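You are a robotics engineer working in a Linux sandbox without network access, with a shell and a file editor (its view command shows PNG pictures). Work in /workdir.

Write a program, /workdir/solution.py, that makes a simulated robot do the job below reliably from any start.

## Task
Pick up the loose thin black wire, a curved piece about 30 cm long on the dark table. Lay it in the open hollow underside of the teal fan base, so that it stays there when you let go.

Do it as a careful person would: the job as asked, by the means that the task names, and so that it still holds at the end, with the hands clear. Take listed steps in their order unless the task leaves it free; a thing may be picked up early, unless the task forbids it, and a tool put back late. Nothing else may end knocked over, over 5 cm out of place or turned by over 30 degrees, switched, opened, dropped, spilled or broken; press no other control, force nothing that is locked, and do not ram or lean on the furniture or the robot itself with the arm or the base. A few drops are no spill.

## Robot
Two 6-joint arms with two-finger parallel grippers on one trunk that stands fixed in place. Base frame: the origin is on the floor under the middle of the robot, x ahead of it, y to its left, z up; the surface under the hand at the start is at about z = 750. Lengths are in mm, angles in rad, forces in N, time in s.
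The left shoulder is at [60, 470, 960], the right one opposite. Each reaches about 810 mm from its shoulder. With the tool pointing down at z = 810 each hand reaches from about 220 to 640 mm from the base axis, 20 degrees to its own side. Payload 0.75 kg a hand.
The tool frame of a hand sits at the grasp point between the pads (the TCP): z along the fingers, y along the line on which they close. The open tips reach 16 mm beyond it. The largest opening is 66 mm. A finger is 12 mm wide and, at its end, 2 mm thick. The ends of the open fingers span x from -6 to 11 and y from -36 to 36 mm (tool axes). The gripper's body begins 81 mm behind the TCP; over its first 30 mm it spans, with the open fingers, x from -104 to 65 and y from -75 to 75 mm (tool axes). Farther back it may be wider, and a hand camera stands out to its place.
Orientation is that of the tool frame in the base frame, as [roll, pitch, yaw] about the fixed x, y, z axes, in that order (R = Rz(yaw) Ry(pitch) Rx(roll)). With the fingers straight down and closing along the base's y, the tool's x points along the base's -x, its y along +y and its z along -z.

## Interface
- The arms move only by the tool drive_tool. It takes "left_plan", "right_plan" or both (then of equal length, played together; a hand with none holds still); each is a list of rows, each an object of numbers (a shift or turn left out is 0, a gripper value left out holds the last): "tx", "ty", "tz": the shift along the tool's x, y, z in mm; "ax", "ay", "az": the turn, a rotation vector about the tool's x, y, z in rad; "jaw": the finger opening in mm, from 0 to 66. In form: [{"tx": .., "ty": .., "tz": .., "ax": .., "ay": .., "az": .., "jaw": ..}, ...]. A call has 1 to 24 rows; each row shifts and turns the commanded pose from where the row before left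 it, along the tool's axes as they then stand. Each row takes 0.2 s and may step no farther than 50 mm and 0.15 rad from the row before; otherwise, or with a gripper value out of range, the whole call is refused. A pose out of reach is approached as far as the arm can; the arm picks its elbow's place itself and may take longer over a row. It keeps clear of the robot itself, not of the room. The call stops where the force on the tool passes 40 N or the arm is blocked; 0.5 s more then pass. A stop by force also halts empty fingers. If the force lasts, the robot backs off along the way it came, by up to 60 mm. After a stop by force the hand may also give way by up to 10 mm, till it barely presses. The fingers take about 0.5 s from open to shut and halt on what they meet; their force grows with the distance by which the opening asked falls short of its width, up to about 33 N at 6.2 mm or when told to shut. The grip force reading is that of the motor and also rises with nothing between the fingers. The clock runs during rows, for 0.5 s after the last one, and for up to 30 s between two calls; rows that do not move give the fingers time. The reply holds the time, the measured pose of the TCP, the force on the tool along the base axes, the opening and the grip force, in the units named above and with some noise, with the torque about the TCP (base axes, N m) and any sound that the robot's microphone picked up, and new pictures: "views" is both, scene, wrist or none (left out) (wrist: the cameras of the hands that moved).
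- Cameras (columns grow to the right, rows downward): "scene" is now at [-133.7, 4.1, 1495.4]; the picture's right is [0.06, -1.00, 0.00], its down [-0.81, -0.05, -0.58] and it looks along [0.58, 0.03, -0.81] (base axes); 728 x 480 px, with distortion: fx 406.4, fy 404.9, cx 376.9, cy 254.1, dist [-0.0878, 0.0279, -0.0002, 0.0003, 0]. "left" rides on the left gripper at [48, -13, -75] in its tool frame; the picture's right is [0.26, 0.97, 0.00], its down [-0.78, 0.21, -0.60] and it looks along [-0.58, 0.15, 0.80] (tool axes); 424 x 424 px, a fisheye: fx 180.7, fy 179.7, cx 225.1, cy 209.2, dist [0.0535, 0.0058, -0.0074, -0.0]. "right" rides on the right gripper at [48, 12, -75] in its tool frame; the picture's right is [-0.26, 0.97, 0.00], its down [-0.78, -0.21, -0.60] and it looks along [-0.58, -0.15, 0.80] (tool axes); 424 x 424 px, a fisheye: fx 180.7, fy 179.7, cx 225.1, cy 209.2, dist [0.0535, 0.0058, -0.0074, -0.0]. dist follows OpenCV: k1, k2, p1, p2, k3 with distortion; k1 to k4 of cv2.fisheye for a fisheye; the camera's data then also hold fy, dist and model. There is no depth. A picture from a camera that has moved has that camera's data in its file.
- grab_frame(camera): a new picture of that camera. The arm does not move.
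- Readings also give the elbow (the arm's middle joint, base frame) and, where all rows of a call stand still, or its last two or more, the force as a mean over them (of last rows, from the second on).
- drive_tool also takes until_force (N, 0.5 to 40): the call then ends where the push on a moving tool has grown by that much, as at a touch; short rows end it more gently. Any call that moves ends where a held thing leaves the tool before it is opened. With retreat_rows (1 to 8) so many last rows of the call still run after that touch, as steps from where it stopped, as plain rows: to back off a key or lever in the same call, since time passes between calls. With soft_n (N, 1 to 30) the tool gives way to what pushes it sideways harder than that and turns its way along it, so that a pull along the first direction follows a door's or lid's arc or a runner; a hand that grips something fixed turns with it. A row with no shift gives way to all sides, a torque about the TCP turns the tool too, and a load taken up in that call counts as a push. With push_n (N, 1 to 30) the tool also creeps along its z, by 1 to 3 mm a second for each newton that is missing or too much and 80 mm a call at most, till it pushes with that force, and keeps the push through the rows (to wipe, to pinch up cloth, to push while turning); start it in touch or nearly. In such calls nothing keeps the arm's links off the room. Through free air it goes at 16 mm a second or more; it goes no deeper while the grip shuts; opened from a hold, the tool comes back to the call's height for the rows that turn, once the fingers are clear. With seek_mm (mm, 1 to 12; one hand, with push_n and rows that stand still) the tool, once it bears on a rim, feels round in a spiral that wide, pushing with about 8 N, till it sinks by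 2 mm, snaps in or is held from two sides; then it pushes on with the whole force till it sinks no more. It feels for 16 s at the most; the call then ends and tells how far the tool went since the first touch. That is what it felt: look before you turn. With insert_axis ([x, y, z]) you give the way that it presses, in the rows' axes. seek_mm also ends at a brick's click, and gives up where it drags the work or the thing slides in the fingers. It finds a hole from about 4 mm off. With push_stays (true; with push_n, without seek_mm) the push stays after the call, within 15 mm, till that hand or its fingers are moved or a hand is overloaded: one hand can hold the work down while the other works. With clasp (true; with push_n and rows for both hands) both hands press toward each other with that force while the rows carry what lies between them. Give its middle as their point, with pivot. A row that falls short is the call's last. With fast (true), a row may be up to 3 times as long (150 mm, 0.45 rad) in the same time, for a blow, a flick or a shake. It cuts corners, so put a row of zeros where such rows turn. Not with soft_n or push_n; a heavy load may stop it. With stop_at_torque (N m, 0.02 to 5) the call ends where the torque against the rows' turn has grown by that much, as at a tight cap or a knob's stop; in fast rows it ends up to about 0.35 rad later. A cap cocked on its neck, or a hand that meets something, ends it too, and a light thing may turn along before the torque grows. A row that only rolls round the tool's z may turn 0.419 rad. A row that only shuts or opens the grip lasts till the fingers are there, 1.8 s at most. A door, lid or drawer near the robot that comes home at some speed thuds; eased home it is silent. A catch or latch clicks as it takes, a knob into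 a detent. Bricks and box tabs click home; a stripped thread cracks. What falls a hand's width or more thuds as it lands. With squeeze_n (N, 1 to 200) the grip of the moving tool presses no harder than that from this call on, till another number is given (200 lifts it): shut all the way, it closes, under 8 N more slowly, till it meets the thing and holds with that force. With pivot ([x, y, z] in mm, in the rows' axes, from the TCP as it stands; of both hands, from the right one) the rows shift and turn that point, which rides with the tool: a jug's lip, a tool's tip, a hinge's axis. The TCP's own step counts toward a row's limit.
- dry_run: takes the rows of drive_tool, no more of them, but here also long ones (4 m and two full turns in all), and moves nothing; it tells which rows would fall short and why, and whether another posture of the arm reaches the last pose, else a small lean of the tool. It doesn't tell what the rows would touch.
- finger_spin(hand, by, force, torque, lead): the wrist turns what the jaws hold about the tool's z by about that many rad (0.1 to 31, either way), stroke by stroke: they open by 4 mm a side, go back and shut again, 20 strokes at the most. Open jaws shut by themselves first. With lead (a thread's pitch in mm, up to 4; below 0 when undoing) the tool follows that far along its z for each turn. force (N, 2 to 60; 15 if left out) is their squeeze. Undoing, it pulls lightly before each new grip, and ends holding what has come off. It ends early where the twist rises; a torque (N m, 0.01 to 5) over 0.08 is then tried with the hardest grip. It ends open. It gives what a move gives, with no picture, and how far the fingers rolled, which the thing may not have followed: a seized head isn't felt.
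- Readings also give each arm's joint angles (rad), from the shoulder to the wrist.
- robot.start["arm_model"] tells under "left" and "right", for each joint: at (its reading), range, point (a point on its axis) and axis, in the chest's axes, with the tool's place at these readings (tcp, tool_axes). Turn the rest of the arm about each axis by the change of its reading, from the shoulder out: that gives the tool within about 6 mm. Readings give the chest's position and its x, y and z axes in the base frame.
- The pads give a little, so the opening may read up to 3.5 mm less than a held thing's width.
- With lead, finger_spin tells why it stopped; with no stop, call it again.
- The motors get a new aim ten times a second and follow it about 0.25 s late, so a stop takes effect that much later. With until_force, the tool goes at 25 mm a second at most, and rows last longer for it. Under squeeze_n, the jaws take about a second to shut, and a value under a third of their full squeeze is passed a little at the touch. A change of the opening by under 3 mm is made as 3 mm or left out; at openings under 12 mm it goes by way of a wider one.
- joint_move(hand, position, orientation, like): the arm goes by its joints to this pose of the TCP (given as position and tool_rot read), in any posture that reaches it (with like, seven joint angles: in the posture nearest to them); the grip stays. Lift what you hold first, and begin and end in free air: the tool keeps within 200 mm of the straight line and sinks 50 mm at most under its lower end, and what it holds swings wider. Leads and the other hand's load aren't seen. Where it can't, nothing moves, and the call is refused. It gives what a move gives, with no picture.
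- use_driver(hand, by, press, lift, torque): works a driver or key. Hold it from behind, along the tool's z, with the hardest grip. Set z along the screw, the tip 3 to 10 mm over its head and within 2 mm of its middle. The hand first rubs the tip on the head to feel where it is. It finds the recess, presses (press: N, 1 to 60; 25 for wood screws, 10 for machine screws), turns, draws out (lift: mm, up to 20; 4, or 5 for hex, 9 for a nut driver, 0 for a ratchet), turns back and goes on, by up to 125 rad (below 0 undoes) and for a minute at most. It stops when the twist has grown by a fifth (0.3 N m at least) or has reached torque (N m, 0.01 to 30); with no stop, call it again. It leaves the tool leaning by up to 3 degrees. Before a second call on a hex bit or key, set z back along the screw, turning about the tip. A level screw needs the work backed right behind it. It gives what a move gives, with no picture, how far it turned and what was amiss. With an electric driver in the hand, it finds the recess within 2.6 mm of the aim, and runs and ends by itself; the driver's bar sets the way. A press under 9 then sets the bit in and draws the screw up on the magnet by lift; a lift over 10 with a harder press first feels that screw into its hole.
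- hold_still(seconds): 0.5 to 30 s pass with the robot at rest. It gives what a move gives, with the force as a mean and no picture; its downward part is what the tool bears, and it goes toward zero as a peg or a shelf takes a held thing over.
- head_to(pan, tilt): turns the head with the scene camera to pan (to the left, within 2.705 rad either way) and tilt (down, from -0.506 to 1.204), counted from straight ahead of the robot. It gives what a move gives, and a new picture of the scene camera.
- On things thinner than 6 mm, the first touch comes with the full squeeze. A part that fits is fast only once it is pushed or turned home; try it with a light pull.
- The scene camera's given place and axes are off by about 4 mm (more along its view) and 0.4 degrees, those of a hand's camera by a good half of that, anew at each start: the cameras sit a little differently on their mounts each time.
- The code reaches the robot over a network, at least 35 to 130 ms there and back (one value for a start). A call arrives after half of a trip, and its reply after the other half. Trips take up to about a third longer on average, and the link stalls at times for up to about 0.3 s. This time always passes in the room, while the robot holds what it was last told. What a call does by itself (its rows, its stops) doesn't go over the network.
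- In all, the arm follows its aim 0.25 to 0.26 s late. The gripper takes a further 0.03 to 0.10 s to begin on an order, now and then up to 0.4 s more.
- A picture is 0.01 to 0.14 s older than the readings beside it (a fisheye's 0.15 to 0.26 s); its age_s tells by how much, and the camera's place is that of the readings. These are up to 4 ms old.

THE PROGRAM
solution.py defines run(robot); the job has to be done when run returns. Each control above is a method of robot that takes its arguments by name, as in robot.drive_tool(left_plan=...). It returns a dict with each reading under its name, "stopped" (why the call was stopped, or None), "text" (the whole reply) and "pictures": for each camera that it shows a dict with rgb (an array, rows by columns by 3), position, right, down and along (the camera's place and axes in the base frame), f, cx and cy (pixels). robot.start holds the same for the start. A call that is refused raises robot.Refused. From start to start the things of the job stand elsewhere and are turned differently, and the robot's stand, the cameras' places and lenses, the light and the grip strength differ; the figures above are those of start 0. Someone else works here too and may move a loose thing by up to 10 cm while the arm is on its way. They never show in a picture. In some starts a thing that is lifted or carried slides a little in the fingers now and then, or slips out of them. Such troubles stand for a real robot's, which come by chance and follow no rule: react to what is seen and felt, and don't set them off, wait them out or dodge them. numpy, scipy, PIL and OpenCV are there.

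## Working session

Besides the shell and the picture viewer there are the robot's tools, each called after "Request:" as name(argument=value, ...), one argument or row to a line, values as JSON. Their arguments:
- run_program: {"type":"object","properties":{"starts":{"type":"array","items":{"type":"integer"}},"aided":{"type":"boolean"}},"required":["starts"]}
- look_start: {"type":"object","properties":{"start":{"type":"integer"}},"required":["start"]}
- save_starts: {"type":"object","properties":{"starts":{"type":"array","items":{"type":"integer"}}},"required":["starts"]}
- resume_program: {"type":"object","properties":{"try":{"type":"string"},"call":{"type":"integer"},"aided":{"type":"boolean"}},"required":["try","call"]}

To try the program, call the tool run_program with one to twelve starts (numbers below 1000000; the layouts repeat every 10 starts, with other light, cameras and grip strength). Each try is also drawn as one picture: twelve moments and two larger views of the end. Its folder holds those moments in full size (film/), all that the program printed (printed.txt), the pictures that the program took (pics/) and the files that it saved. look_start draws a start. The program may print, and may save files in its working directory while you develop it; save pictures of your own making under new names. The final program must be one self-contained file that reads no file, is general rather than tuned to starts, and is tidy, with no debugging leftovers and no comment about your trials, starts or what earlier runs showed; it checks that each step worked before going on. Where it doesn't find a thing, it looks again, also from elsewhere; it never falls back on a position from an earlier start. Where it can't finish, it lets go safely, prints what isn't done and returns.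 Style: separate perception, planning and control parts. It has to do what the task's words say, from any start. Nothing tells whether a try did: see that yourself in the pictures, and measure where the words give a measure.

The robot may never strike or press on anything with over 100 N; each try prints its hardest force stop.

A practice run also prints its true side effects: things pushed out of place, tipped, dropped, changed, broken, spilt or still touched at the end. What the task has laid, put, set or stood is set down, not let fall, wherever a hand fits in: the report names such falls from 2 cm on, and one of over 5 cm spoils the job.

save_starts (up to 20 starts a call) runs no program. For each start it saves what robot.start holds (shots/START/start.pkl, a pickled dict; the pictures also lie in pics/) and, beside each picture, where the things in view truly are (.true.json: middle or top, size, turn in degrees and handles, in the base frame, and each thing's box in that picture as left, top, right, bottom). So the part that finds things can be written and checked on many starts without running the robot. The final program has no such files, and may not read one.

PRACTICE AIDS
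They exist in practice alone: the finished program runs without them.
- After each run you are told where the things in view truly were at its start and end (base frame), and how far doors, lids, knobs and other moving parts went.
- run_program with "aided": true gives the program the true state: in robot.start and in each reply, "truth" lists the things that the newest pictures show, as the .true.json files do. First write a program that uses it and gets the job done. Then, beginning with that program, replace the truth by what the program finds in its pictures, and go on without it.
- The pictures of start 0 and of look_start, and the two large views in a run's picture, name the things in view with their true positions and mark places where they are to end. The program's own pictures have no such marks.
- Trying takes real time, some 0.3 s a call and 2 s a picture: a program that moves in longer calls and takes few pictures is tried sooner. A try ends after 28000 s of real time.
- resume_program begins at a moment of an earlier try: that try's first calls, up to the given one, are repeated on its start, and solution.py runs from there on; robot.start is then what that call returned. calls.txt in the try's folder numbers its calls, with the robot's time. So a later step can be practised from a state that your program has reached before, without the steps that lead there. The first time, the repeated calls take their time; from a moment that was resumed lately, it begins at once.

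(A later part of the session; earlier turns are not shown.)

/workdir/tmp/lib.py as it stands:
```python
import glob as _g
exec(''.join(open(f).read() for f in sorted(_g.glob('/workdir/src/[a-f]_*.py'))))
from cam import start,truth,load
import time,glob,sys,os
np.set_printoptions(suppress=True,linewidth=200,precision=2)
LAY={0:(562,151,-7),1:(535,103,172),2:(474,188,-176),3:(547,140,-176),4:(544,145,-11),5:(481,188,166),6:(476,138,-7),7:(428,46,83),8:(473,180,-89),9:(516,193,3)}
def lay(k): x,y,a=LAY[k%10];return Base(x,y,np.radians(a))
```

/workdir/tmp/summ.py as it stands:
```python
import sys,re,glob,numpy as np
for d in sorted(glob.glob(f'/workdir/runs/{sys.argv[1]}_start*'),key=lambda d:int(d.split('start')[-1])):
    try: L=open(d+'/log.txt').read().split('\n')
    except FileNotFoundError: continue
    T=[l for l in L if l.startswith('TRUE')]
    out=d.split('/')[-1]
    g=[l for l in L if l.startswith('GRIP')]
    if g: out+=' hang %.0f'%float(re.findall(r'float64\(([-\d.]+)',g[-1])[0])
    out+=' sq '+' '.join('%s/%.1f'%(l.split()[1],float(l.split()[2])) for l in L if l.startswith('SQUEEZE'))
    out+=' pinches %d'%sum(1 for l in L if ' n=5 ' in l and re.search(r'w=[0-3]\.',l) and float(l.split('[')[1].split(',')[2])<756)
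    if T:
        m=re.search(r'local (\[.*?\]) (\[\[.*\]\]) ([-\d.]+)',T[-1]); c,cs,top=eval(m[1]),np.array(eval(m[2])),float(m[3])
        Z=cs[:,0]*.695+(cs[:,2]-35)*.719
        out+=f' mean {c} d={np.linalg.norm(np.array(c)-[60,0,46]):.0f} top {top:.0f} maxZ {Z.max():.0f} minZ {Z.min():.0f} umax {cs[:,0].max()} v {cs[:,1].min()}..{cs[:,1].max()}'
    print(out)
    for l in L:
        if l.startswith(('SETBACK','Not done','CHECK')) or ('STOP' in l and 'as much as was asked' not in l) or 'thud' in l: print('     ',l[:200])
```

Request:
run_program(
  starts=[70,71,72,73,74,75,76,77,78,79],
  aided=true,
)

```text
start 70: the program ran to its end; ended at 200 s after 116 calls; force stops 0; side effects: none; picture: runs/018_start70/film.png
truly, at the start (base frame, mm): black wire middle [250.0, 233.0, 751.0]; fan base middle [562.0, 151.0, 785.0], turned -7.0 degrees; yellow screwdriver middle [574.0, -418.0, 758.0], turned -51.0 degrees; capacitor middle [619.0, -442.0, 761.0], turned -14.0 degrees; guard nut middle [703.0, -525.0, 757.0], turned -90.0 degrees; bottom plate middle [721.0, -642.0, 798.0], turned -83.0 degrees; pliers middle [321.0, 642.0, 758.0], turned 0.0 degrees; insulating tape middle [490.0, 610.0, 759.0], turned -90.0 degrees; rear guard middle [704.0, -687.0, 815.0], turned -90.0 degrees
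truly, at the end (base frame, mm): black wire middle [227.0, 278.0, 753.0]; fan base middle [562.0, 151.0, 785.0], turned -7.0 degrees; yellow screwdriver middle [574.0, -418.0, 758.0], turned -51.0 degrees; pliers middle [321.0, 642.0, 758.0], turned 0.0 degrees; capacitor middle [619.0, -442.0, 761.0], turned -14.0 degrees; insulating tape middle [490.0, 610.0, 759.0], turned -90.0 degrees; guard nut middle [703.0, -525.0, 757.0], turned -90.0 degrees; bottom plate middle [721.0, -642.0, 798.0], turned -83.0 degrees; paint brush middle [560.0, 705.0, 757.0], turned 7.0 degrees; rear guard middle [704.0, -687.0, 815.0], turned -90.0 degrees; swing knob middle [616.0, -185.0, 758.0], turned -95.0 degrees
SETBACK the fan base is not where it was seen
SETBACK the fan base is not where it was seen
SETBACK the fan base is not where it was seen
SETBACK the fan base is not where it was seen
SETBACK the fan base is not where it was seen
SETBACK the fan base is not where it was seen
SETBACK the fan base is not where it was seen
Not done: the wire is not known to lie in the fan base, because the fan base is not where it was seen.

start 71: the program ran to its end; ended at 172 s after 120 calls; force stops 0; side effects: none; picture: runs/018_start71/film.png
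truly, at the start (base frame, mm): black wire middle [300.0, 183.0, 751.0]; fan base middle [535.0, 103.0, 785.0], turned 172.0 degrees; speed switch middle [449.0, 119.0, 789.0], turned 172.0 degrees; front cover middle [678.0, -144.0, 765.0], turned -74.0 degrees; swing knob middle [666.0, -235.0, 758.0], turned -95.0 degrees
truly, at the end (base frame, mm): black wire middle [460.0, 135.0, 785.0]; fan base middle [535.0, 103.0, 785.0], turned 172.0 degrees; pliers middle [371.0, 592.0, 758.0], turned 0.0 degrees; insulating tape middle [540.0, 560.0, 759.0], turned -90.0 degrees; yellow screwdriver middle [624.0, -468.0, 758.0], turned -51.0 degrees; paint brush middle [610.0, 655.0, 757.0], turned 7.0 degrees; capacitor middle [669.0, -492.0, 761.0], turned -14.0 degrees
truly, parts that move: high key slides from 0 (shut) to 6 (open) mm: -0 at the start, -0 to -0 on the way, -0 at the end; low key slides from 0 (shut) to 6 (open) mm: -0 at the start, -0 to -0 on the way, -0 at the end; medium key slides from 0 (shut) to 6 (open) mm: -0 at the start, -0 to -0 on the way, -0 at the end; off key slides from 0 (shut) to 6 (open) mm: -0 at the start, -0 to -0 on the way, -0 at the end

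start 72: the program ran to its end; ended at 148 s after 106 calls; force stops 0; side effects: none; picture: runs/018_start72/film.png
truly, at the start (base frame, mm): black wire middle [300.0, 233.0, 751.0]; fan base middle [474.0, 188.0, 785.0], turned -176.0 degrees; yellow screwdriver middle [624.0, -418.0, 758.0], turned -51.0 degrees; capacitor middle [669.0, -442.0, 761.0], turned -14.0 degrees; speed switch middle [387.0, 186.0, 789.0], turned -176.0 degrees; pliers middle [371.0, 642.0, 758.0], turned 0.0 degrees
truly, at the end (base frame, mm): black wire middle [401.0, 198.0, 800.0]; fan base middle [474.0, 188.0, 785.0], turned -176.0 degrees; pliers middle [371.0, 642.0, 758.0], turned 0.0 degrees; yellow screwdriver middle [624.0, -418.0, 758.0], turned -51.0 degrees; insulating tape middle [540.0, 610.0, 759.0], turned -90.0 degrees; capacitor middle [669.0, -442.0, 761.0], turned -14.0 degrees; speed switch middle [387.0, 186.0, 789.0], turned -176.0 degrees; capacitor lead middle [729.0, -454.0, 755.0]; capacitor lead middle [728.0, -436.0, 755.0]
truly, parts that move: medium key slides from 0 (shut) to 6 (open) mm: -0 at the start, -0 to -0 on the way, -0 at the end; high key slides from 0 (shut) to 6 (open) mm: -0 at the start, -0 to -0 on the way, -0 at the end; off key slides from 0 (shut) to 6 (open) mm: -0 at the start, -0 to -0 on the way, -0 at the end; low key slides from 0 (shut) to 6 (open) mm: -0 at the start, -0 to -0 on the way, -0 at the end
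Not done: the wire is not known to lie in the fan base, because the wire clings to a finger.

start 73: the program ran to its end; ended at 157 s after 110 calls; force stops 0; side effects: none; picture: runs/018_start73/film.png
truly, at the start (base frame, mm): black wire middle [300.0, 183.0, 751.0]; fan base middle [547.0, 141.0, 785.0], turned -176.0 degrees; speed switch middle [460.0, 138.0, 789.0], turned -176.0 degrees; pliers middle [371.0, 592.0, 758.0], turned 0.0 degrees; insulating tape middle [540.0, 560.0, 759.0], turned -90.0 degrees
truly, at the end (base frame, mm): black wire middle [474.0, 151.0, 798.0]; fan base middle [547.0, 141.0, 785.0], turned -176.0 degrees; pliers middle [371.0, 592.0, 758.0], turned 0.0 degrees; insulating tape middle [540.0, 560.0, 759.0], turned -90.0 degrees; yellow screwdriver middle [624.0, -468.0, 758.0], turned -51.0 degrees; paint brush middle [610.0, 655.0, 757.0], turned 7.0 degrees; capacitor middle [669.0, -492.0, 761.0], turned -14.0 degrees
truly, parts that move: high key slides from 0 (shut) to 6 (open) mm: -0 at the start, -0 to -0 on the way, -0 at the end; low key slides from 0 (shut) to 6 (open) mm: -0 at the start, -0 to -0 on the way, -0 at the end; medium key slides from 0 (shut) to 6 (open) mm: -0 at the start, -0 to -0 on the way, -0 at the end; off key slides from 0 (shut) to 6 (open) mm: -0 at the start, -0 to -0 on the way, -0 at the end
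Not done: the wire is not known to lie in the fan base, because the wire clings to a finger.

start 74: the program ran to its end; ended at 216 s after 120 calls; force stops 0; side effects: none; picture: runs/018_start74/film.png
truly, at the start (base frame, mm): black wire middle [250.0, 233.0, 751.0]; fan base middle [544.0, 145.0, 785.0], turned -11.0 degrees; insulating tape middle [490.0, 610.0, 759.0], turned -90.0 degrees; front cover middle [628.0, -94.0, 765.0], turned -74.0 degrees
truly, at the end (base frame, mm): black wire middle [229.0, 296.0, 753.0]; fan base middle [544.0, 145.0, 785.0], turned -11.0 degrees; pliers middle [321.0, 642.0, 758.0], turned 0.0 degrees; insulating tape middle [490.0, 610.0, 759.0], turned -90.0 degrees; yellow screwdriver middle [574.0, -418.0, 758.0], turned -51.0 degrees; capacitor middle [619.0, -442.0, 761.0], turned -14.0 degrees; paint brush middle [560.0, 705.0, 757.0], turned 7.0 degrees
truly, parts that move: low key slides from 0 (shut) to 6 (open) mm: -0 at the start, -0 to -0 on the way, -0 at the end; medium key slides from 0 (shut) to 6 (open) mm: -0 at the start, -0 to -0 on the way, -0 at the end
SETBACK the fan base is not where it was seen
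SETBACK the fan base is not where it was seen
SETBACK the fan base is not where it was seen
SETBACK the fan base is not where it was seen
SETBACK the fan base is not where it was seen
SETBACK the fan base is not where it was seen
SETBACK the fan base is not where it was seen
Not done: the wire is not known to lie in the fan base, because the fan base is not where it was seen.

start 75: the program ran to its end; ended at 96 s after 73 calls; force stops 0; side effects: none; picture: runs/018_start75/film.png
truly, at the start (base frame, mm): black wire middle [250.0, 233.0, 751.0]; fan base middle [481.0, 188.0, 785.0], turned 166.0 degrees; yellow screwdriver middle [574.0, -418.0, 758.0], turned -51.0 degrees; speed switch middle [397.0, 212.0, 789.0], turned 166.0 degrees; capacitor middle [619.0, -442.0, 761.0], turned -14.0 degrees; capacitor lead middle [679.0, -454.0, 755.0]; capacitor lead middle [678.0, -436.0, 755.0]; guard nut middle [703.0, -525.0, 757.0], turned -90.0 degrees; pliers middle [321.0, 642.0, 758.0], turned 0.0 degrees; white motor lead middle [700.0, -334.0, 762.0]; yellow motor lead middle [698.0, -333.0, 758.0]; bottom plate middle [721.0, -642.0, 798.0], turned -83.0 degrees; red motor lead middle [708.0, -336.0, 758.0]; rear guard middle [704.0, -687.0, 815.0], turned -90.0 degrees
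truly, at the end (base frame, mm): black wire middle [424.0, 227.0, 799.0]; fan base middle [481.0, 188.0, 785.0], turned 166.0 degrees; yellow screwdriver middle [574.0, -418.0, 758.0], turned -51.0 degrees; pliers middle [321.0, 642.0, 758.0], turned 0.0 degrees; capacitor middle [619.0, -442.0, 761.0], turned -14.0 degrees; insulating tape middle [490.0, 610.0, 759.0], turned -90.0 degrees; speed switch middle [397.0, 212.0, 789.0], turned 166.0 degrees; guard nut middle [703.0, -525.0, 757.0], turned -90.0 degrees; paint brush middle [560.0, 705.0, 757.0], turned 7.0 degrees; bottom plate middle [721.0, -642.0, 798.0], turned -83.0 degrees; rear guard middle [704.0, -687.0, 815.0], turned -90.0 degrees; swing knob middle [616.0, -185.0, 758.0], turned -95.0 degrees
truly, parts that move: low key slides from 0 (shut) to 6 (open) mm: -0 at the start, -0 to -0 on the way, -0 at the end; medium key slides from 0 (shut) to 6 (open) mm: -0 at the start, -0 to -0 on the way, -0 at the end; off key slides from 0 (shut) to 6 (open) mm: -0 at the start, -0 to -0 on the way, -0 at the end; high key slides from 0 (shut) to 6 (open) mm: -0 at the start, -0 to -0 on the way, -0 at the end

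start 76: the program ran to its end; ended at 527 s after 330 calls; force stops 0; side effects: none; picture: runs/018_start76/film.png
truly, at the start (base frame, mm): black wire middle [250.0, 183.0, 751.0]; fan base middle [476.0, 138.0, 785.0], turned -7.0 degrees; yellow screwdriver middle [574.0, -468.0, 758.0], turned -51.0 degrees; capacitor middle [619.0, -492.0, 761.0], turned -14.0 degrees; white motor lead middle [700.0, -384.0, 762.0]; yellow motor lead middle [698.0, -383.0, 758.0]; swing knob middle [616.0, -235.0, 758.0], turned -95.0 degrees; guard nut middle [703.0, -575.0, 757.0], turned -90.0 degrees; crank wheel middle [729.0, -312.0, 785.0], turned to 0.0 degrees (shut 0.0, open 360.0); motor shaft middle [770.0, -464.0, 789.0], turned to -0.1 degrees (shut 0.0, open 360.0)
truly, at the end (base frame, mm): fan base middle [476.0, 138.0, 785.0], turned -7.0 degrees; yellow screwdriver middle [574.0, -468.0, 758.0], turned -51.0 degrees; pliers middle [321.0, 592.0, 758.0], turned 0.0 degrees; insulating tape middle [490.0, 560.0, 759.0], turned -90.0 degrees; capacitor middle [619.0, -492.0, 761.0], turned -14.0 degrees; capacitor lead middle [678.0, -486.0, 755.0]; paint brush middle [560.0, 655.0, 757.0], turned 7.0 degrees; white motor lead middle [700.0, -384.0, 762.0]; yellow motor lead middle [698.0, -383.0, 758.0]; swing knob middle [616.0, -235.0, 758.0], turned -95.0 degrees; guard nut middle [703.0, -575.0, 757.0], turned -90.0 degrees; crank wheel middle [729.0, -312.0, 785.0], turned to 0.0 degrees (shut 0.0, open 360.0); motor shaft middle [770.0, -464.0, 789.0], turned to -0.1 degrees (shut 0.0, open 360.0)
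truly, parts that move: crank wheel turns from 0 (shut) to 360 (open) degrees: 0 at the start, 0 to 0 on the way, 0 at the end; motor shaft turns from 0 (shut) to 360 (open) degrees: -0.1 at the start, -0.1 to -0.1 on the way, -0.1 at the end; high key slides from 0 (shut) to 6 (open) mm: -0 at the start, -0 to -0 on the way, -0 at the end; off key slides from 0 (shut) to 6 (open) mm: -0 at the start, -0 to -0 on the way, -0 at the end; low key slides from 0 (shut) to 6 (open) mm: -0 at the start, -0 to -0 on the way, -0 at the end; medium key slides from 0 (shut) to 6 (open) mm: -0 at the start, -0 to -0 on the way, -0 at the end; top spares chest drawer slides from 0 (shut) to 315 (open) mm: 0 at the start, 0 to 0 on the way, 0 at the end; second spares chest drawer slides from 0 (shut) to 315 (open) mm: 0 at the start, 0 to 0 on the way, 0 at the end
SETBACK the wire does not show in the hollow
SETBACK the left hand did not reach its goal
SETBACK the wire is not where it was seen
SETBACK the wire is not where it was seen
SETBACK the wire is not where it was seen
SETBACK the wire is not where it was seen
SETBACK the wire is not where it was seen
Not done: the wire is not known to lie in the fan base, because the wire is not where it was seen.

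start 77: the program ran to its end; ended at 183 s after 120 calls; force stops 0; side effects: none; picture: runs/018_start77/film.png
truly, at the start (base frame, mm): black wire middle [250.0, 183.0, 751.0]; fan base middle [428.0, 46.0, 785.0], turned 83.0 degrees; speed switch middle [442.0, 132.0, 789.0], turned 83.0 degrees; front cover middle [628.0, -144.0, 765.0], turned -74.0 degrees; swing knob middle [616.0, -235.0, 758.0], turned -95.0 degrees
truly, at the end (base frame, mm): black wire middle [453.0, 144.0, 782.0]; fan base middle [428.0, 46.0, 785.0], turned 83.0 degrees; pliers middle [321.0, 592.0, 758.0], turned 0.0 degrees; insulating tape middle [490.0, 560.0, 759.0], turned -90.0 degrees; yellow screwdriver middle [574.0, -468.0, 758.0], turned -51.0 degrees; capacitor middle [619.0, -492.0, 761.0], turned -14.0 degrees; paint brush middle [560.0, 655.0, 757.0], turned 7.0 degrees
truly, parts that move: low key slides from 0 (shut) to 6 (open) mm: -0 at the start, -0 to -0 on the way, -0 at the end; medium key slides from 0 (shut) to 6 (open) mm: -0 at the start, -0 to -0 on the way, -0 at the end; off key slides from 0 (shut) to 6 (open) mm: -0 at the start, -0 to -0 on the way, -0 at the end; high key slides from 0 (shut) to 6 (open) mm: -0 at the start, -0 to -0 on the way, -0 at the end
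SETBACK the wire does not show in the hollow
Not done: the wire is not known to lie in the fan base, because the wire is not to be seen on the table.

start 78: the program ran to its end; ended at 118 s after 77 calls; force stops 0; side effects: none; picture: runs/018_start78/film.png
truly, at the start (base frame, mm): black wire middle [250.0, 283.0, 751.0]; fan base middle [473.0, 180.0, 785.0], turned -89.0 degrees; speed switch middle [471.0, 93.0, 789.0], turned -89.0 degrees; front cover middle [628.0, -44.0, 765.0], turned -74.0 degrees
truly, at the end (base frame, mm): black wire middle [489.0, 113.0, 798.0]; fan base middle [473.0, 180.0, 785.0], turned -89.0 degrees; pliers middle [321.0, 692.0, 758.0], turned 0.0 degrees; insulating tape middle [490.0, 660.0, 759.0], turned -90.0 degrees; yellow screwdriver middle [574.0, -368.0, 758.0], turned -51.0 degrees; capacitor middle [619.0, -392.0, 761.0], turned -14.0 degrees
truly, parts that move: medium key slides from 0 (shut) to 6 (open) mm: -0 at the start, -0 to -0 on the way, -0 at the end; low key slides from 0 (shut) to 6 (open) mm: -0 at the start, -0 to -0 on the way, -0 at the end; high key slides from 0 (shut) to 6 (open) mm: -0 at the start, -0 to -0 on the way, -0 at the end; off key slides from 0 (shut) to 6 (open) mm: -0 at the start, -0 to -0 on the way, -0 at the end; crank wheel turns from 0 (shut) to 360 (open) degrees: 0 at the start, 0 to 0 on the way, 0 at the end

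start 79: the program ran to its end; ended at 613 s after 384 calls; force stops 0; side effects: none; picture: runs/018_start79/film.png
truly, at the start (base frame, mm): black wire middle [250.0, 283.0, 751.0]; fan base middle [516.0, 193.0, 785.0], turned 3.0 degrees; yellow screwdriver middle [574.0, -368.0, 758.0], turned -51.0 degrees; capacitor middle [619.0, -392.0, 761.0], turned -14.0 degrees; capacitor lead middle [679.0, -404.0, 755.0]; capacitor lead middle [678.0, -386.0, 755.0]; guard nut middle [703.0, -475.0, 757.0], turned -90.0 degrees; rear guard middle [704.0, -637.0, 815.0], turned -90.0 degrees; bottom plate middle [721.0, -592.0, 798.0], turned -83.0 degrees; front guard middle [704.0, -637.0, 786.0], turned -90.0 degrees; pliers middle [321.0, 692.0, 758.0], turned 0.0 degrees; white motor lead middle [700.0, -284.0, 762.0]
truly, at the end (base frame, mm): fan base middle [516.0, 193.0, 785.0], turned 3.0 degrees; yellow screwdriver middle [574.0, -368.0, 758.0], turned -51.0 degrees; capacitor middle [619.0, -392.0, 761.0], turned -14.0 degrees; pliers middle [321.0, 692.0, 758.0], turned 0.0 degrees; insulating tape middle [490.0, 660.0, 759.0], turned -90.0 degrees; guard nut middle [703.0, -475.0, 757.0], turned -90.0 degrees; rear guard middle [704.0, -637.0, 815.0], turned -90.0 degrees; bottom plate middle [721.0, -592.0, 798.0], turned -83.0 degrees; front guard middle [704.0, -637.0, 786.0], turned -90.0 degrees
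truly, parts that move: off key slides from 0 (shut) to 6 (open) mm: -0 at the start, -0 to -0 on the way, -0 at the end; low key slides from 0 (shut) to 6 (open) mm: -0 at the start, -0 to -0 on the way, -0 at the end; medium key slides from 0 (shut) to 6 (open) mm: -0 at the start, -0 to -0 on the way, -0 at the end; high key slides from 0 (shut) to 6 (open) mm: -0 at the start, -0 to -0 on the way, -0 at the end
SETBACK the wire does not show in the hollow
SETBACK the wire is not where it was seen
SETBACK the wire is not where it was seen
SETBACK the wire is not where it was seen
SETBACK the wire is not where it was seen
SETBACK the wire is not where it was seen
Not done: the wire is not known to lie in the fan base, because the wire is not to be seen on the table.
```

```bash
cd /workdir && python3 tmp/summ.py 018; grep -v "^  t=" runs/018_start70/log.txt | cut -c1-220 | head -50
```

```text
018_start70 hang 196 sq 1.3/-1.0 1.6/2.2 pinches 0 mean [100, -5, 268] d=226 top 348 maxZ 274 minZ 165 umax 110 v -16..21
      SETBACK the fan base is not where it was seen
      SETBACK the fan base is not where it was seen
      SETBACK the fan base is not where it was seen
      SETBACK the fan base is not where it was seen
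      SETBACK the fan base is not where it was seen
      SETBACK the fan base is not where it was seen
      SETBACK the fan base is not where it was seen
      Not done: the wire is not known to lie in the fan base, because the fan base is not where it was seen.
018_start71 hang 169 sq 1.6/3.5 pinches 0 mean [79, -21, 35] d=30 top 70 maxZ 52 minZ 49 umax 109 v -54..41
      CHECK True [143, 32]
      CHECK True [172, 0]
      CHECK False [149, 0]
018_start72 hang 183 sq 1.3/2.6 pinches 0 mean [72, -15, 50] d=20 top 81 maxZ 54 minZ 48 umax 113 v -53..43
      CHECK True [257, 69]
      CHECK True [220, 69]
      CHECK True [249, 97]
      Not done: the wire is not known to lie in the fan base, because the wire clings to a finger.
018_start73 hang 171 sq 1.5/2.3 pinches 0 mean [72, -15, 48] d=19 top 82 maxZ 54 minZ 48 umax 113 v -48..51
      CHECK True [123, 0]
      CHECK True [172, 0]
      CHECK True [138, 78]
      Not done: the wire is not known to lie in the fan base, because the wire clings to a finger.
018_start74 hang 236 sq 1.7/1.6 pinches 0 mean [103, 0, 299] d=257 top 388 maxZ 302 minZ 180 umax 109 v -11..33
      SETBACK the fan base is not where it was seen
      SETBACK the fan base is not where it was seen
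      SETBACK the fan base is not where it was seen
      SETBACK the fan base is not where it was seen
      SETBACK the fan base is not where it was seen
      SETBACK the fan base is not where it was seen
      SETBACK the fan base is not where it was seen
      Not done: the wire is not known to lie in the fan base, because the fan base is not where it was seen.
018_start75 hang 194 sq 1.4/1.2 pinches 0 mean [65, -24, 49] d=25 top 63 maxZ 57 minZ 47 umax 74 v -63..39
      CHECK False [166, 81]
018_start76 hang 237 sq 1.3/2.4 pinches 0 mean [96, -21, 25] d=47 top 53 maxZ 68 minZ 50 umax 115 v -51..44
      CHECK False [23, 0]
      SETBACK the wire does not show in the hollow
      SETBACK the left hand did not reach its goal
      SETBACK the wire is not where it was seen
      SETBACK the wire is not where it was seen
      SETBACK the wire is not where it was seen
      SETBACK the wire is not where it was seen
      SETBACK the wire is not where it was seen
      Not done: the wire is not known to lie in the fan base, because the wire is not where it was seen.
018_start77 hang 261 sq 1.6/0.8 pinches 0 mean [100, -13, 32] d=44 top 52 maxZ 71 minZ 49 umax 120 v -61..35
      CHECK False [0, 0]
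      SETBACK the wire does not show in the hollow
      Not done: the wire is not known to lie in the fan base, because the wire is not to be seen on the table.
018_start78 hang 189 sq 1.5/2.6 pinches 0 mean [67, 15, 48] d=17 top 77 maxZ 60 minZ 48 umax 75 v -58..46
        t=76.0 l n=9 [453.13, 115.05, 1089.71, -0.49, 0.21, -1.43] F=[5.7, -5.7, 5.6] w=1.5 g=2.5 STOP stopped in row 8 (left hand): the held thing left the tool; the commanded pose is now the measured one 
      CHECK False [162, 91]
018_start79 hang 207 sq 1.5/2.4 pinches 0 mean [86, -18, 32] d=35 top 59 maxZ 62 minZ 49 umax 103 v -54..38
      CHECK False [0, 0]
      SETBACK the wire does not show in the hollow
      SETBACK the wire is not where it was seen
      SETBACK the wire is not where it was seen
      SETBACK the wire is not where it was seen
      SETBACK the wire is not where it was seen
      SETBACK the wire is not where it was seen
      Not done: the wire is not known to lie in the fan base, because the wire is not to be seen on the table.
TRUE look 1 scene [250.0, 233.0, 751.0] local [-320, 43, 1] [[-273, 188, 1], [-273, 188, 1], [-345, -38, 1], [-266, -45, 1]] 2.0 base [562.0, 151.0, 785.0] -7.0
TRUE look 2 scene [250.0, 233.0, 751.0] local [-320, 43, 1] [[-273, 188, 1], [-273, 188, 1], [-345, -38, 1], [-266, -45, 1]] 2.0 base [562.0, 151.0, 785.0] -7.0
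WIRES 1 ['176/176/0.12', '85/85/0.11', '59/59/0.05', '81/55/0.05']
TRUE look 3 left [250.0, 233.0, 751.0] local [-320, 43, 1] [[-273, 188, 1], [-273, 188, 1], [-345, -38, 1], [-266, -45, 1]] 2.0 base [562.0, 151.0, 785.0] -7.0
WIRES 2 ['334/258/0.13', '26/13/0.05', '7/1/0.04']
GRIP [ 2.3843e+02  2.5195e+02  7.5000e+02  1.2000e-01  1.6000e-01 -2.2100e+00] (np.float64(195.84422059223914), -1) {1: 25.0, -1: np.float64(0.0)}
TRUE look 4 scene [250.0, 233.0, 751.0] local [-320, 43, 1] [[-273, 188, 1], [-273, 188, 1], [-345, -38, 1], [-266, -45, 1]] 2.0 base [562.0, 151.0, 785.0] -7.0
TRUE look 5 left [250.0, 233.0, 751.0] local [-320, 43, 1] [[-273, 188, 1], [-273, 188, 1], [-345, -38, 1], [-266, -45, 1]] 2.0 base [562.0, 151.0, 785.0] -7.0
SHIFT [-0.19564497 -1.01134696  0.        ]
TRUE look 6 left [250.0, 233.0, 751.0] local [-320, 43, 1] [[-273, 188, 1], [-273, 188, 1], [-345, -38, 1], [-266, -45, 1]] 2.0 base [562.0, 151.0, 785.0] -7.0
SHIFT [-0.20057956 -0.34093141  0.        ]
SQUEEZE 1.3 -1
TRUE look 7 left [255.0, 233.0, 751.0] local [-315, 44, 1] [[-265, 187, 1], [-265, 187, 1], [-343, -37, 1], [-264, -46, 1]] 3.0 base [562.0, 151.0, 785.0] -7.0
SHIFT [ 3.77753024 -3.37131721  0.        ]
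SQUEEZE 1.6 2.1666666666666665
TRUE look 8 scene [250.0, 266.0, 1009.0] local [-324, 76, 259] [[-298, 103, 207], [-305, 106, 255], [-347, 58, 246], [-303, 45, 168]] 332.0 base [562.0, 151.0, 785.0] -7.0
PLAN [572.32 151.42   6.16] [ 20.4   0.  179.4]
TRUE look 9 left [660.0, 132.0, 1020.0] local [100, -7, 270] [[114, -15, 281], [94, 20, 183], [81, -5, 332], [114, -17, 264]] 348.0 base [562.0, 151.0, 785.0] -7.0
OFFSET None True 1.4666666666666668
SETBACK the fan base is not where it was seen
TRUE look 10 scene [343.0, 494.0, 1035.0] local [-259, 314, 285] [[-239, 314, 354], [-269, 353, 195], [-276, 317, 247], [-248, 304, 274]] 362.0 base [562.0, 151.0, 785.0] -7.0
PLAN [572.38 151.45   6.15] [ 20.4   0.  178.5]
TRUE look 11 left [660.0, 132.0, 1017.0] local [100, -7, 267] [[96, 24, 180], [96, 24, 180], [81, -5, 330], [109, -18, 259]] 346.0 base [562.0, 151.0, 785.0] -7.0
OFFSET None True 1.6666666666666667
SETBACK the fan base is not where it was seen
TRUE look 12 scene [346.0, 491.0, 1037.0] local [-256, 311, 287] [[-238, 314, 360], [-262, 344, 193], [-271, 313, 267], [-246, 300, 274]] 365.0 base [562.0, 151.0, 785.0] -7.0
PLAN [572.32 151.48   6.15] [ 20.4   0.  180.4]
TRUE look 13 left [661.0, 132.0, 1020.0] local [101, -7, 270] [[108, -2, 211], [93, 22, 182], [83, -8, 334], [110, -18, 261]] 350.0 base [562.0, 151.0, 785.0] -7.0
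OFFSET None True 1.7666666666666668
SETBACK the fan base is not where it was seen
TRUE look 14 scene [345.0, 493.0, 1031.0] local [-257, 313, 281] [[-240, 316, 353], [-264, 344, 187], [-270, 315, 261], [-249, 302, 265]] 359.0 base [562.0, 151.0, 785.0] -7.0
PLAN [572.43 151.47   6.15] [ 20.4   0.  179.8]
TRUE look 15 left [665.0, 141.0, 1014.0] local [103, 3, 264] [[95, 37, 177], [95, 37, 177], [86, -3, 331], [114, -7, 257]] 344.0 base [562.0, 151.0, 785.0] -7.0
OFFSET None True 1.9000000000000001
SETBACK the fan base is not where it was seen
TRUE look 16 scene [344.0, 493.0, 1037.0] local [-258, 313, 287] [[-242, 315, 359], [-266, 344, 193], [-271, 316, 255], [-250, 301, 271]] 366.0 base [562.0, 151.0, 785.0] -7.0
PLAN [ 5.7219e+02  1.5140e+02 -1.3000e-01] [ 20.    0.  193.3]
TRUE look 17 left [661.0, 130.0, 1016.0] local [101, -9, 266] [[96, 24, 177], [96, 24, 177], [83, -9, 331], [111, -19, 256]] 345.0 base [562.0, 151.0, 785.0] -7.0
OFFSET None True 1.7333333333333332
SETBACK the fan base is not where it was seen
TRUE look 18 scene [343.0, 502.0, 1034.0] local [-260, 322, 284] [[-242, 321, 358], [-272, 362, 194], [-272, 362, 194], [-253, 312, 272]] 362.0 base [562.0, 151.0, 785.0] -7.0
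PLAN [572.33 151.47   6.15] [ 20.4   0.  177.6]
TRUE look 19 left [662.0, 130.0, 1010.0] local [102, -9, 260] [[109, -5, 203], [99, 18, 169], [84, -4, 329], [108, -21, 247]] 340.0 base [562.0, 151.0, 785.0] -7.0
OFFSET None True 1.4666666666666668
SETBACK the fan base is not where it was seen
TRUE look 20 scene [341.0, 492.0, 1035.0] local [-261, 312, 285] [[-243, 314, 359], [-270, 344, 190], [-273, 314, 257], [-253, 299, 268]] 364.0 base [562.0, 151.0, 785.0] -7.0
PLAN [572.46 151.49   6.15] [ 20.4   0.  186.1]
TRUE look 21 left [661.0, 134.0, 1018.0] local [100, -5, 268] [[109, 0, 212], [90, 21, 177], [84, -5, 335], [110, -16, 257]] 348.0 base [562.0, 151.0, 785.0] -7.0
OFFSET None True 1.6666666666666667
SETBACK the fan base is not where it was seen
```

```bash
cd /workdir && ls runs/018_start70 runs/018_start70/pics; for s in 72 73 76 77 79; do echo == $s; grep -E "^(OFFSET|CHECK|PLAN|GRIP|SETBACK|SQUEEZE)" runs/018_start$s/log.txt | cut -c1-220 | head -14; done
```

```text
runs/018_start70:
calls.txt
dbg01.png
dbg02.png
film
film.png
log.txt
look01.pkl
look02.pkl
look03.pkl
look04.pkl
look05.pkl
look06.pkl
look07.pkl
look08.pkl
look09.pkl
look10.pkl
look11.pkl
look12.pkl
look13.pkl
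look14.pkl
look15.pkl
look16.pkl
look17.pkl
look18.pkl
look19.pkl
look20.pkl
look21.pkl
pics
printed.txt
solution.py

runs/018_start70/pics:
000_left.json
000_left.png
000_right.json
000_right.png
000_scene.json
000_scene.png
002_scene.json
002_scene.png
003_scene.json
003_scene.png
004_scene.json
004_scene.png
005_scene.json
005_scene.png
008_left.json
008_left.png
016_scene.json
016_scene.png
018_left.json
018_left.png
020_left.json
020_left.png
032_left.json
032_left.png
046_scene.json
046_scene.png
053_left.json
053_left.png
060_scene.json
060_scene.png
061_scene.json
061_scene.png
065_left.json
065_left.png
072_scene.json
072_scene.png
073_scene.json
073_scene.png
077_left.json
077_left.png
084_scene.json
084_scene.png
085_scene.json
085_scene.png
089_left.json
089_left.png
096_scene.json
096_scene.png
097_scene.json
097_scene.png
101_left.json
101_left.png
108_scene.json
108_scene.png
109_scene.json
109_scene.png
113_left.json
113_left.png
120_scene.json
120_scene.png
121_scene.json
121_scene.png
125_left.json
125_left.png
== 72
GRIP [272.04 209.17 750.     0.     0.    -2.15] (np.float64(182.76034441212585), 1) {1: np.float64(0.5114469535353259), -1: np.float64(0.0)}
SQUEEZE 1.3 2.6
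PLAN [477.3  184.82   3.22] [32.   0.   2.1]
OFFSET (array([-1.2,  4.1, -5.7]), array([ 0.8,  1.2, -0.2])) True 2.6999999999999997
OFFSET (array([ 2.3,  2.1, -4.1]), array([ 0.8,  1.3, -0.4])) True 2.6999999999999997
CHECK True [257, 69]
CHECK True [220, 69]
CHECK True [249, 97]
== 73
GRIP [270.49 165.32 750.     0.     0.    -2.11] (np.float64(171.01926036920943), 1) {1: np.float64(1.0710879133856128), -1: np.float64(0.0)}
SQUEEZE 1.5 2.3000000000000003
PLAN [545.37 139.97   3.23] [32.   0.   4.4]
OFFSET (array([-9.6,  1.5, -7. ]), array([ 1.5,  0.8, -0.3])) True 2.5
OFFSET (array([-5.8,  0.6, -4.4]), array([ 1.4, -0.1, -1.3])) True 1.9666666666666668
CHECK True [123, 0]
CHECK True [172, 0]
CHECK True [138, 78]
== 76
GRIP [ 2.4290e+02  2.0505e+02  7.5000e+02  1.2000e-01  1.6000e-01 -2.2200e+00] (np.float64(183.3919892776311), -1) {1: np.float64(9.052223840664897), -1: np.float64(0.0)}
SQUEEZE 1.3 2.3666666666666667
PLAN [ 4.7723e+02  1.3941e+02 -1.0000e-01] [28.3  0.  36.3]
OFFSET (array([ 0.6, 10.5,  4.6]), array([-2. ,  0.1,  1.2])) True 2.733333333333333
OFFSET (array([2. , 5.4, 7.6]), array([-2.5, -0.4,  2.3])) True 2.6333333333333333
CHECK False [23, 0]
SETBACK the wire does not show in the hollow
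SETBACK the left hand did not reach its goal
GRIP [4.7380e+02 3.1291e+02 7.5000e+02 0.0000e+00 2.0000e-01 1.5700e+00] (np.float64(261.1351353558967), -1) {1: np.float64(8.728890791062156), -1: np.float64(0.0)}
SETBACK the wire is not where it was seen
GRIP [4.7862e+02 2.8778e+02 7.5000e+02 1.0000e-02 4.0000e-01 1.5500e+00] (np.float64(279.07306218004373), -1) {1: np.float64(8.990718846939057), -1: np.float64(0.0)}
SETBACK the wire is not where it was seen
GRIP [ 4.8818e+02  5.9518e+02  7.5000e+02 -0.0000e+00  0.0000e+00 -1.5000e-01] (np.float64(272.7237756574676), -1) {1: np.float64(9.055745133751017), -1: np.float64(0.0)}
SETBACK the wire is not where it was seen
== 77
GRIP [249.48 255.03 750.     0.     0.    -2.04] (np.float64(260.9312724832167), -1) {1: np.float64(0.5645476527832765), -1: np.float64(0.0)}
SQUEEZE 1.6 0.8000000000000002
PLAN [419.22  43.84   1.43] [32.   0.   7.6]
OFFSET (array([-4.9, -0.3, -7.9]), array([ 1.6, -3.3, -1.6])) False 1.0
OFFSET (array([-3.2, -2.3, -8.6]), array([ 1.6, -3.3, -1.2])) True 1.0
CHECK False [0, 0]
SETBACK the wire does not show in the hollow
== 79
GRIP [254.35 308.13 750.     0.     0.    -2.28] (np.float64(183.31378263122917), -1) {1: np.float64(10.849675307444464), -1: np.float64(0.0)}
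SQUEEZE 1.5 2.4333333333333336
PLAN [5.2602e+02 1.9633e+02 4.0000e-02] [26.5  0.  40.2]
OFFSET (array([-0.6, 12.5,  1.4]), array([-4.1,  3.1,  3. ])) True 2.6333333333333333
OFFSET (array([2.3, 5.7, 5.5]), array([-3.9,  2.9,  5. ])) True 2.1999999999999997
CHECK False [0, 0]
SETBACK the wire does not show in the hollow
GRIP [485.68 395.62 750.     0.     0.     1.46] (np.float64(183.29611439468457), -1) {1: np.float64(11.432465375389782), -1: np.float64(0.0)}
SETBACK the wire is not where it was seen
GRIP [4.6859e+02 3.2587e+02 7.5000e+02 7.0000e-02 3.9000e-01 1.3800e+00] (np.float64(308.76054741459876), 1) {1: np.float64(15.11251640827497), -1: np.float64(0.0)}
SETBACK the wire is not where it was seen
GRIP [488.04 384.67 750.     0.     0.     1.52] (np.float64(261.18813073596306), -1) {1: np.float64(13.49319880491393), -1: np.float64(0.0)}
SETBACK the wire is not where it was seen
GRIP [485.36 406.17 750.    -0.    -0.     1.48] (np.float64(177.5540379873166), -1) {1: np.float64(10.616254037451839), -1: np.float64(0.0)}
```

```bash
cd /workdir && cat tmp/mont.py tmp/t4.py | head -60; for s in 71 72 73 75 76 77 78 79; do echo $s; ls runs/018_start$s/pics | grep left.png | tr '\n' ' '; echo; done; cat runs/018_start76/calls.txt | grep -n grab | head -20
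```

```text
import sys,cv2,numpy as np
# usage: mont.py out cols scale files...  (file[:x0,y0,x1,y1])
out,cols,sc=sys.argv[1],int(sys.argv[2]),float(sys.argv[3])
ims=[]
for f in sys.argv[4:]:
    p,_,b=f.partition(':');im=cv2.imread(p)
    if b: x0,y0,x1,y1=map(int,b.split(','));im=im[y0:y1,x0:x1]
    im=(255*(im/255.)**0.7).astype(np.uint8)
    im=cv2.resize(im,None,fx=sc,fy=sc,interpolation=cv2.INTER_CUBIC if sc>1 else cv2.INTER_AREA)
    cv2.putText(im,p.split('/')[-1][:-4],(3,14),0,0.5,(0,255,255),1);ims.append(im)
h=max(i.shape[0] for i in ims);w=max(i.shape[1] for i in ims)
rows=-(-len(ims)//cols);M=np.zeros((rows*h,cols*w,3),np.uint8)
for k,i in enumerate(ims): M[k//cols*h:k//cols*h+i.shape[0],k%cols*w:k%cols*w+i.shape[1]]=i
cv2.imwrite(out,M)
from lib import *
import pickle
class R: pass
def load_look(f):
    rd,pics,truth=pickle.load(open(f,'rb'))
    s=start(0);s.update(rd);s['arm_model']=start(0)['arm_model']
    r=R();r.start=s;cam=list(pics)[0]
    r.grab_frame=lambda camera:dict(pictures=pics)
    rig=Rig(r);return rig,rig.look(cam),cam,truth
if __name__=='__main__':
  for d in sorted(glob.glob('/workdir/runs/009*')+glob.glob('/workdir/runs/010*')):
    out=[]
    for f in sorted(glob.glob(d+'/look*.pkl')):
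        rig,v,cam,t=load_look(f)
        if cam!='left': continue
        arm=rig.arms['left'];w=arm.reading('width');p=arm.pose()
        if w<1:
            tcp,ax=arm.frame();out.append(f"{f[-6:-4]}:h{p[2]-750:.0f}:{int(hangs_from(v,tcp+ax@[6,0,TIP]))}")
        elif w>60 and p[2]<930:
            ws=wires_on_table(v,p[:2]-300,p[:2]+300,1.2);out.append(f"{f[-6:-4]}:L{length_of(ws[0].line):.0f}")
    print(d[-10:],out)
71
000_left.png 010_left.png 019_left.png 021_left.png 055_left.png 060_left.png 072_left.png 082_left.png 088_left.png 098_left.png 107_left.png 113_left.png 122_left.png 131_left.png 137_left.png 
72
000_left.png 008_left.png 017_left.png 019_left.png 037_left.png 043_left.png 055_left.png 064_left.png 070_left.png 081_left.png 091_left.png 097_left.png 107_left.png 116_left.png 122_left.png 
73
000_left.png 010_left.png 015_left.png 024_left.png 026_left.png 044_left.png 049_left.png 061_left.png 071_left.png 077_left.png 087_left.png 096_left.png 102_left.png 112_left.png 121_left.png 127_left.png 
75
000_left.png 008_left.png 025_left.png 027_left.png 045_left.png 051_left.png 063_left.png 073_left.png 079_left.png 
76
000_left.png 008_left.png 019_left.png 021_left.png 043_left.png 049_left.png 061_left.png 070_left.png 076_left.png 088_left.png 102_left.png 107_left.png 112_left.png 116_left.png 121_left.png 126_left.png 130_left.png 135_left.png 141_left.png 156_left.png 160_left.png 168_left.png 178_left.png 191_left.png 195_left.png 200_left.png 205_left.png 213_left.png 222_left.png 236_left.png 240_left.png 244_left.png 249_left.png 253_left.png 257_left.png 262_left.png 266_left.png 273_left.png 275_left.png 284_left.png 297_left.png 301_left.png 305_left.png 309_left.png 314_left.png 321_left.png 330_left.png 337_left.png 341_left.png 345_left.png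 349_left.png 358_left.png 
77
000_left.png 010_left.png 021_left.png 024_left.png 044_left.png 050_left.png 063_left.png 073_left.png 079_left.png 090_left.png 103_left.png 108_left.png 113_left.png 117_left.png 122_left.png 131_left.png 
78
000_left.png 009_left.png 018_left.png 020_left.png 054_left.png 059_left.png 072_left.png 081_left.png 087_left.png 
79
000_left.png 008_left.png 017_left.png 019_left.png 038_left.png 044_left.png 056_left.png 065_left.png 071_left.png 083_left.png 088_left.png 093_left.png 106_left.png 111_left.png 116_left.png 120_left.png 125_left.png 130_left.png 136_left.png 140_left.png 149_left.png 160_left.png 173_left.png 177_left.png 182_left.png 186_left.png 191_left.png 195_left.png 200_left.png 204_left.png 208_left.png 217_left.png 226_left.png 231_left.png 244_left.png 248_left.png 252_left.png 257_left.png 261_left.png 267_left.png 273_left.png 282_left.png 295_left.png 299_left.png 303_left.png 308_left.png 312_left.png 316_left.png 325_left.png 334_left.png 347_left.png 351_left.png 355_left.png 359_left.png 364_left.png 371_left.png 380_left.png 393_left.png 397_left.png 401_left.png 405_left.png 410_left.png 415_left.png 
3:3 3.1 s grab_frame
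5:5 12.8 s grab_frame
8:8 17.2 s grab_frame
15:15 24.6 s grab_frame
17:17 26.6 s grab_frame
19:19 28.0 s grab_frame
31:31 43.4 s grab_frame
37:37 56.3 s grab_frame
42:42 61.1 s grab_frame
52:52 73.3 s grab_frame
60:60 83.2 s grab_frame
65:65 88.9 s grab_frame
69:69 96.0 s grab_frame
71:71 97.5 s grab_frame
74:74 110.4 s grab_frame
78:78 116.6 s grab_frame
80:80 118.7 s grab_frame
82:82 121.0 s grab_frame
84:84 122.9 s grab_frame
87:87 127.2 s grab_frame
```

```bash
cd /workdir/runs && python3 ../tmp/mont.py ../tmp/m.png 4 1 018_start72/pics/064_left.png 018_start72/pics/070_left.png 018_start73/pics/071_left.png 018_start73/pics/077_left.png 018_start76/pics/070_left.png 018_start76/pics/076_left.png 018_start77/pics/073_left.png 018_start77/pics/079_left.png 018_start79/pics/065_left.png 018_start79/pics/071_left.png 018_start70/pics/053_left.png 018_start75/pics/073_left.png
```

```text
(no output)
```

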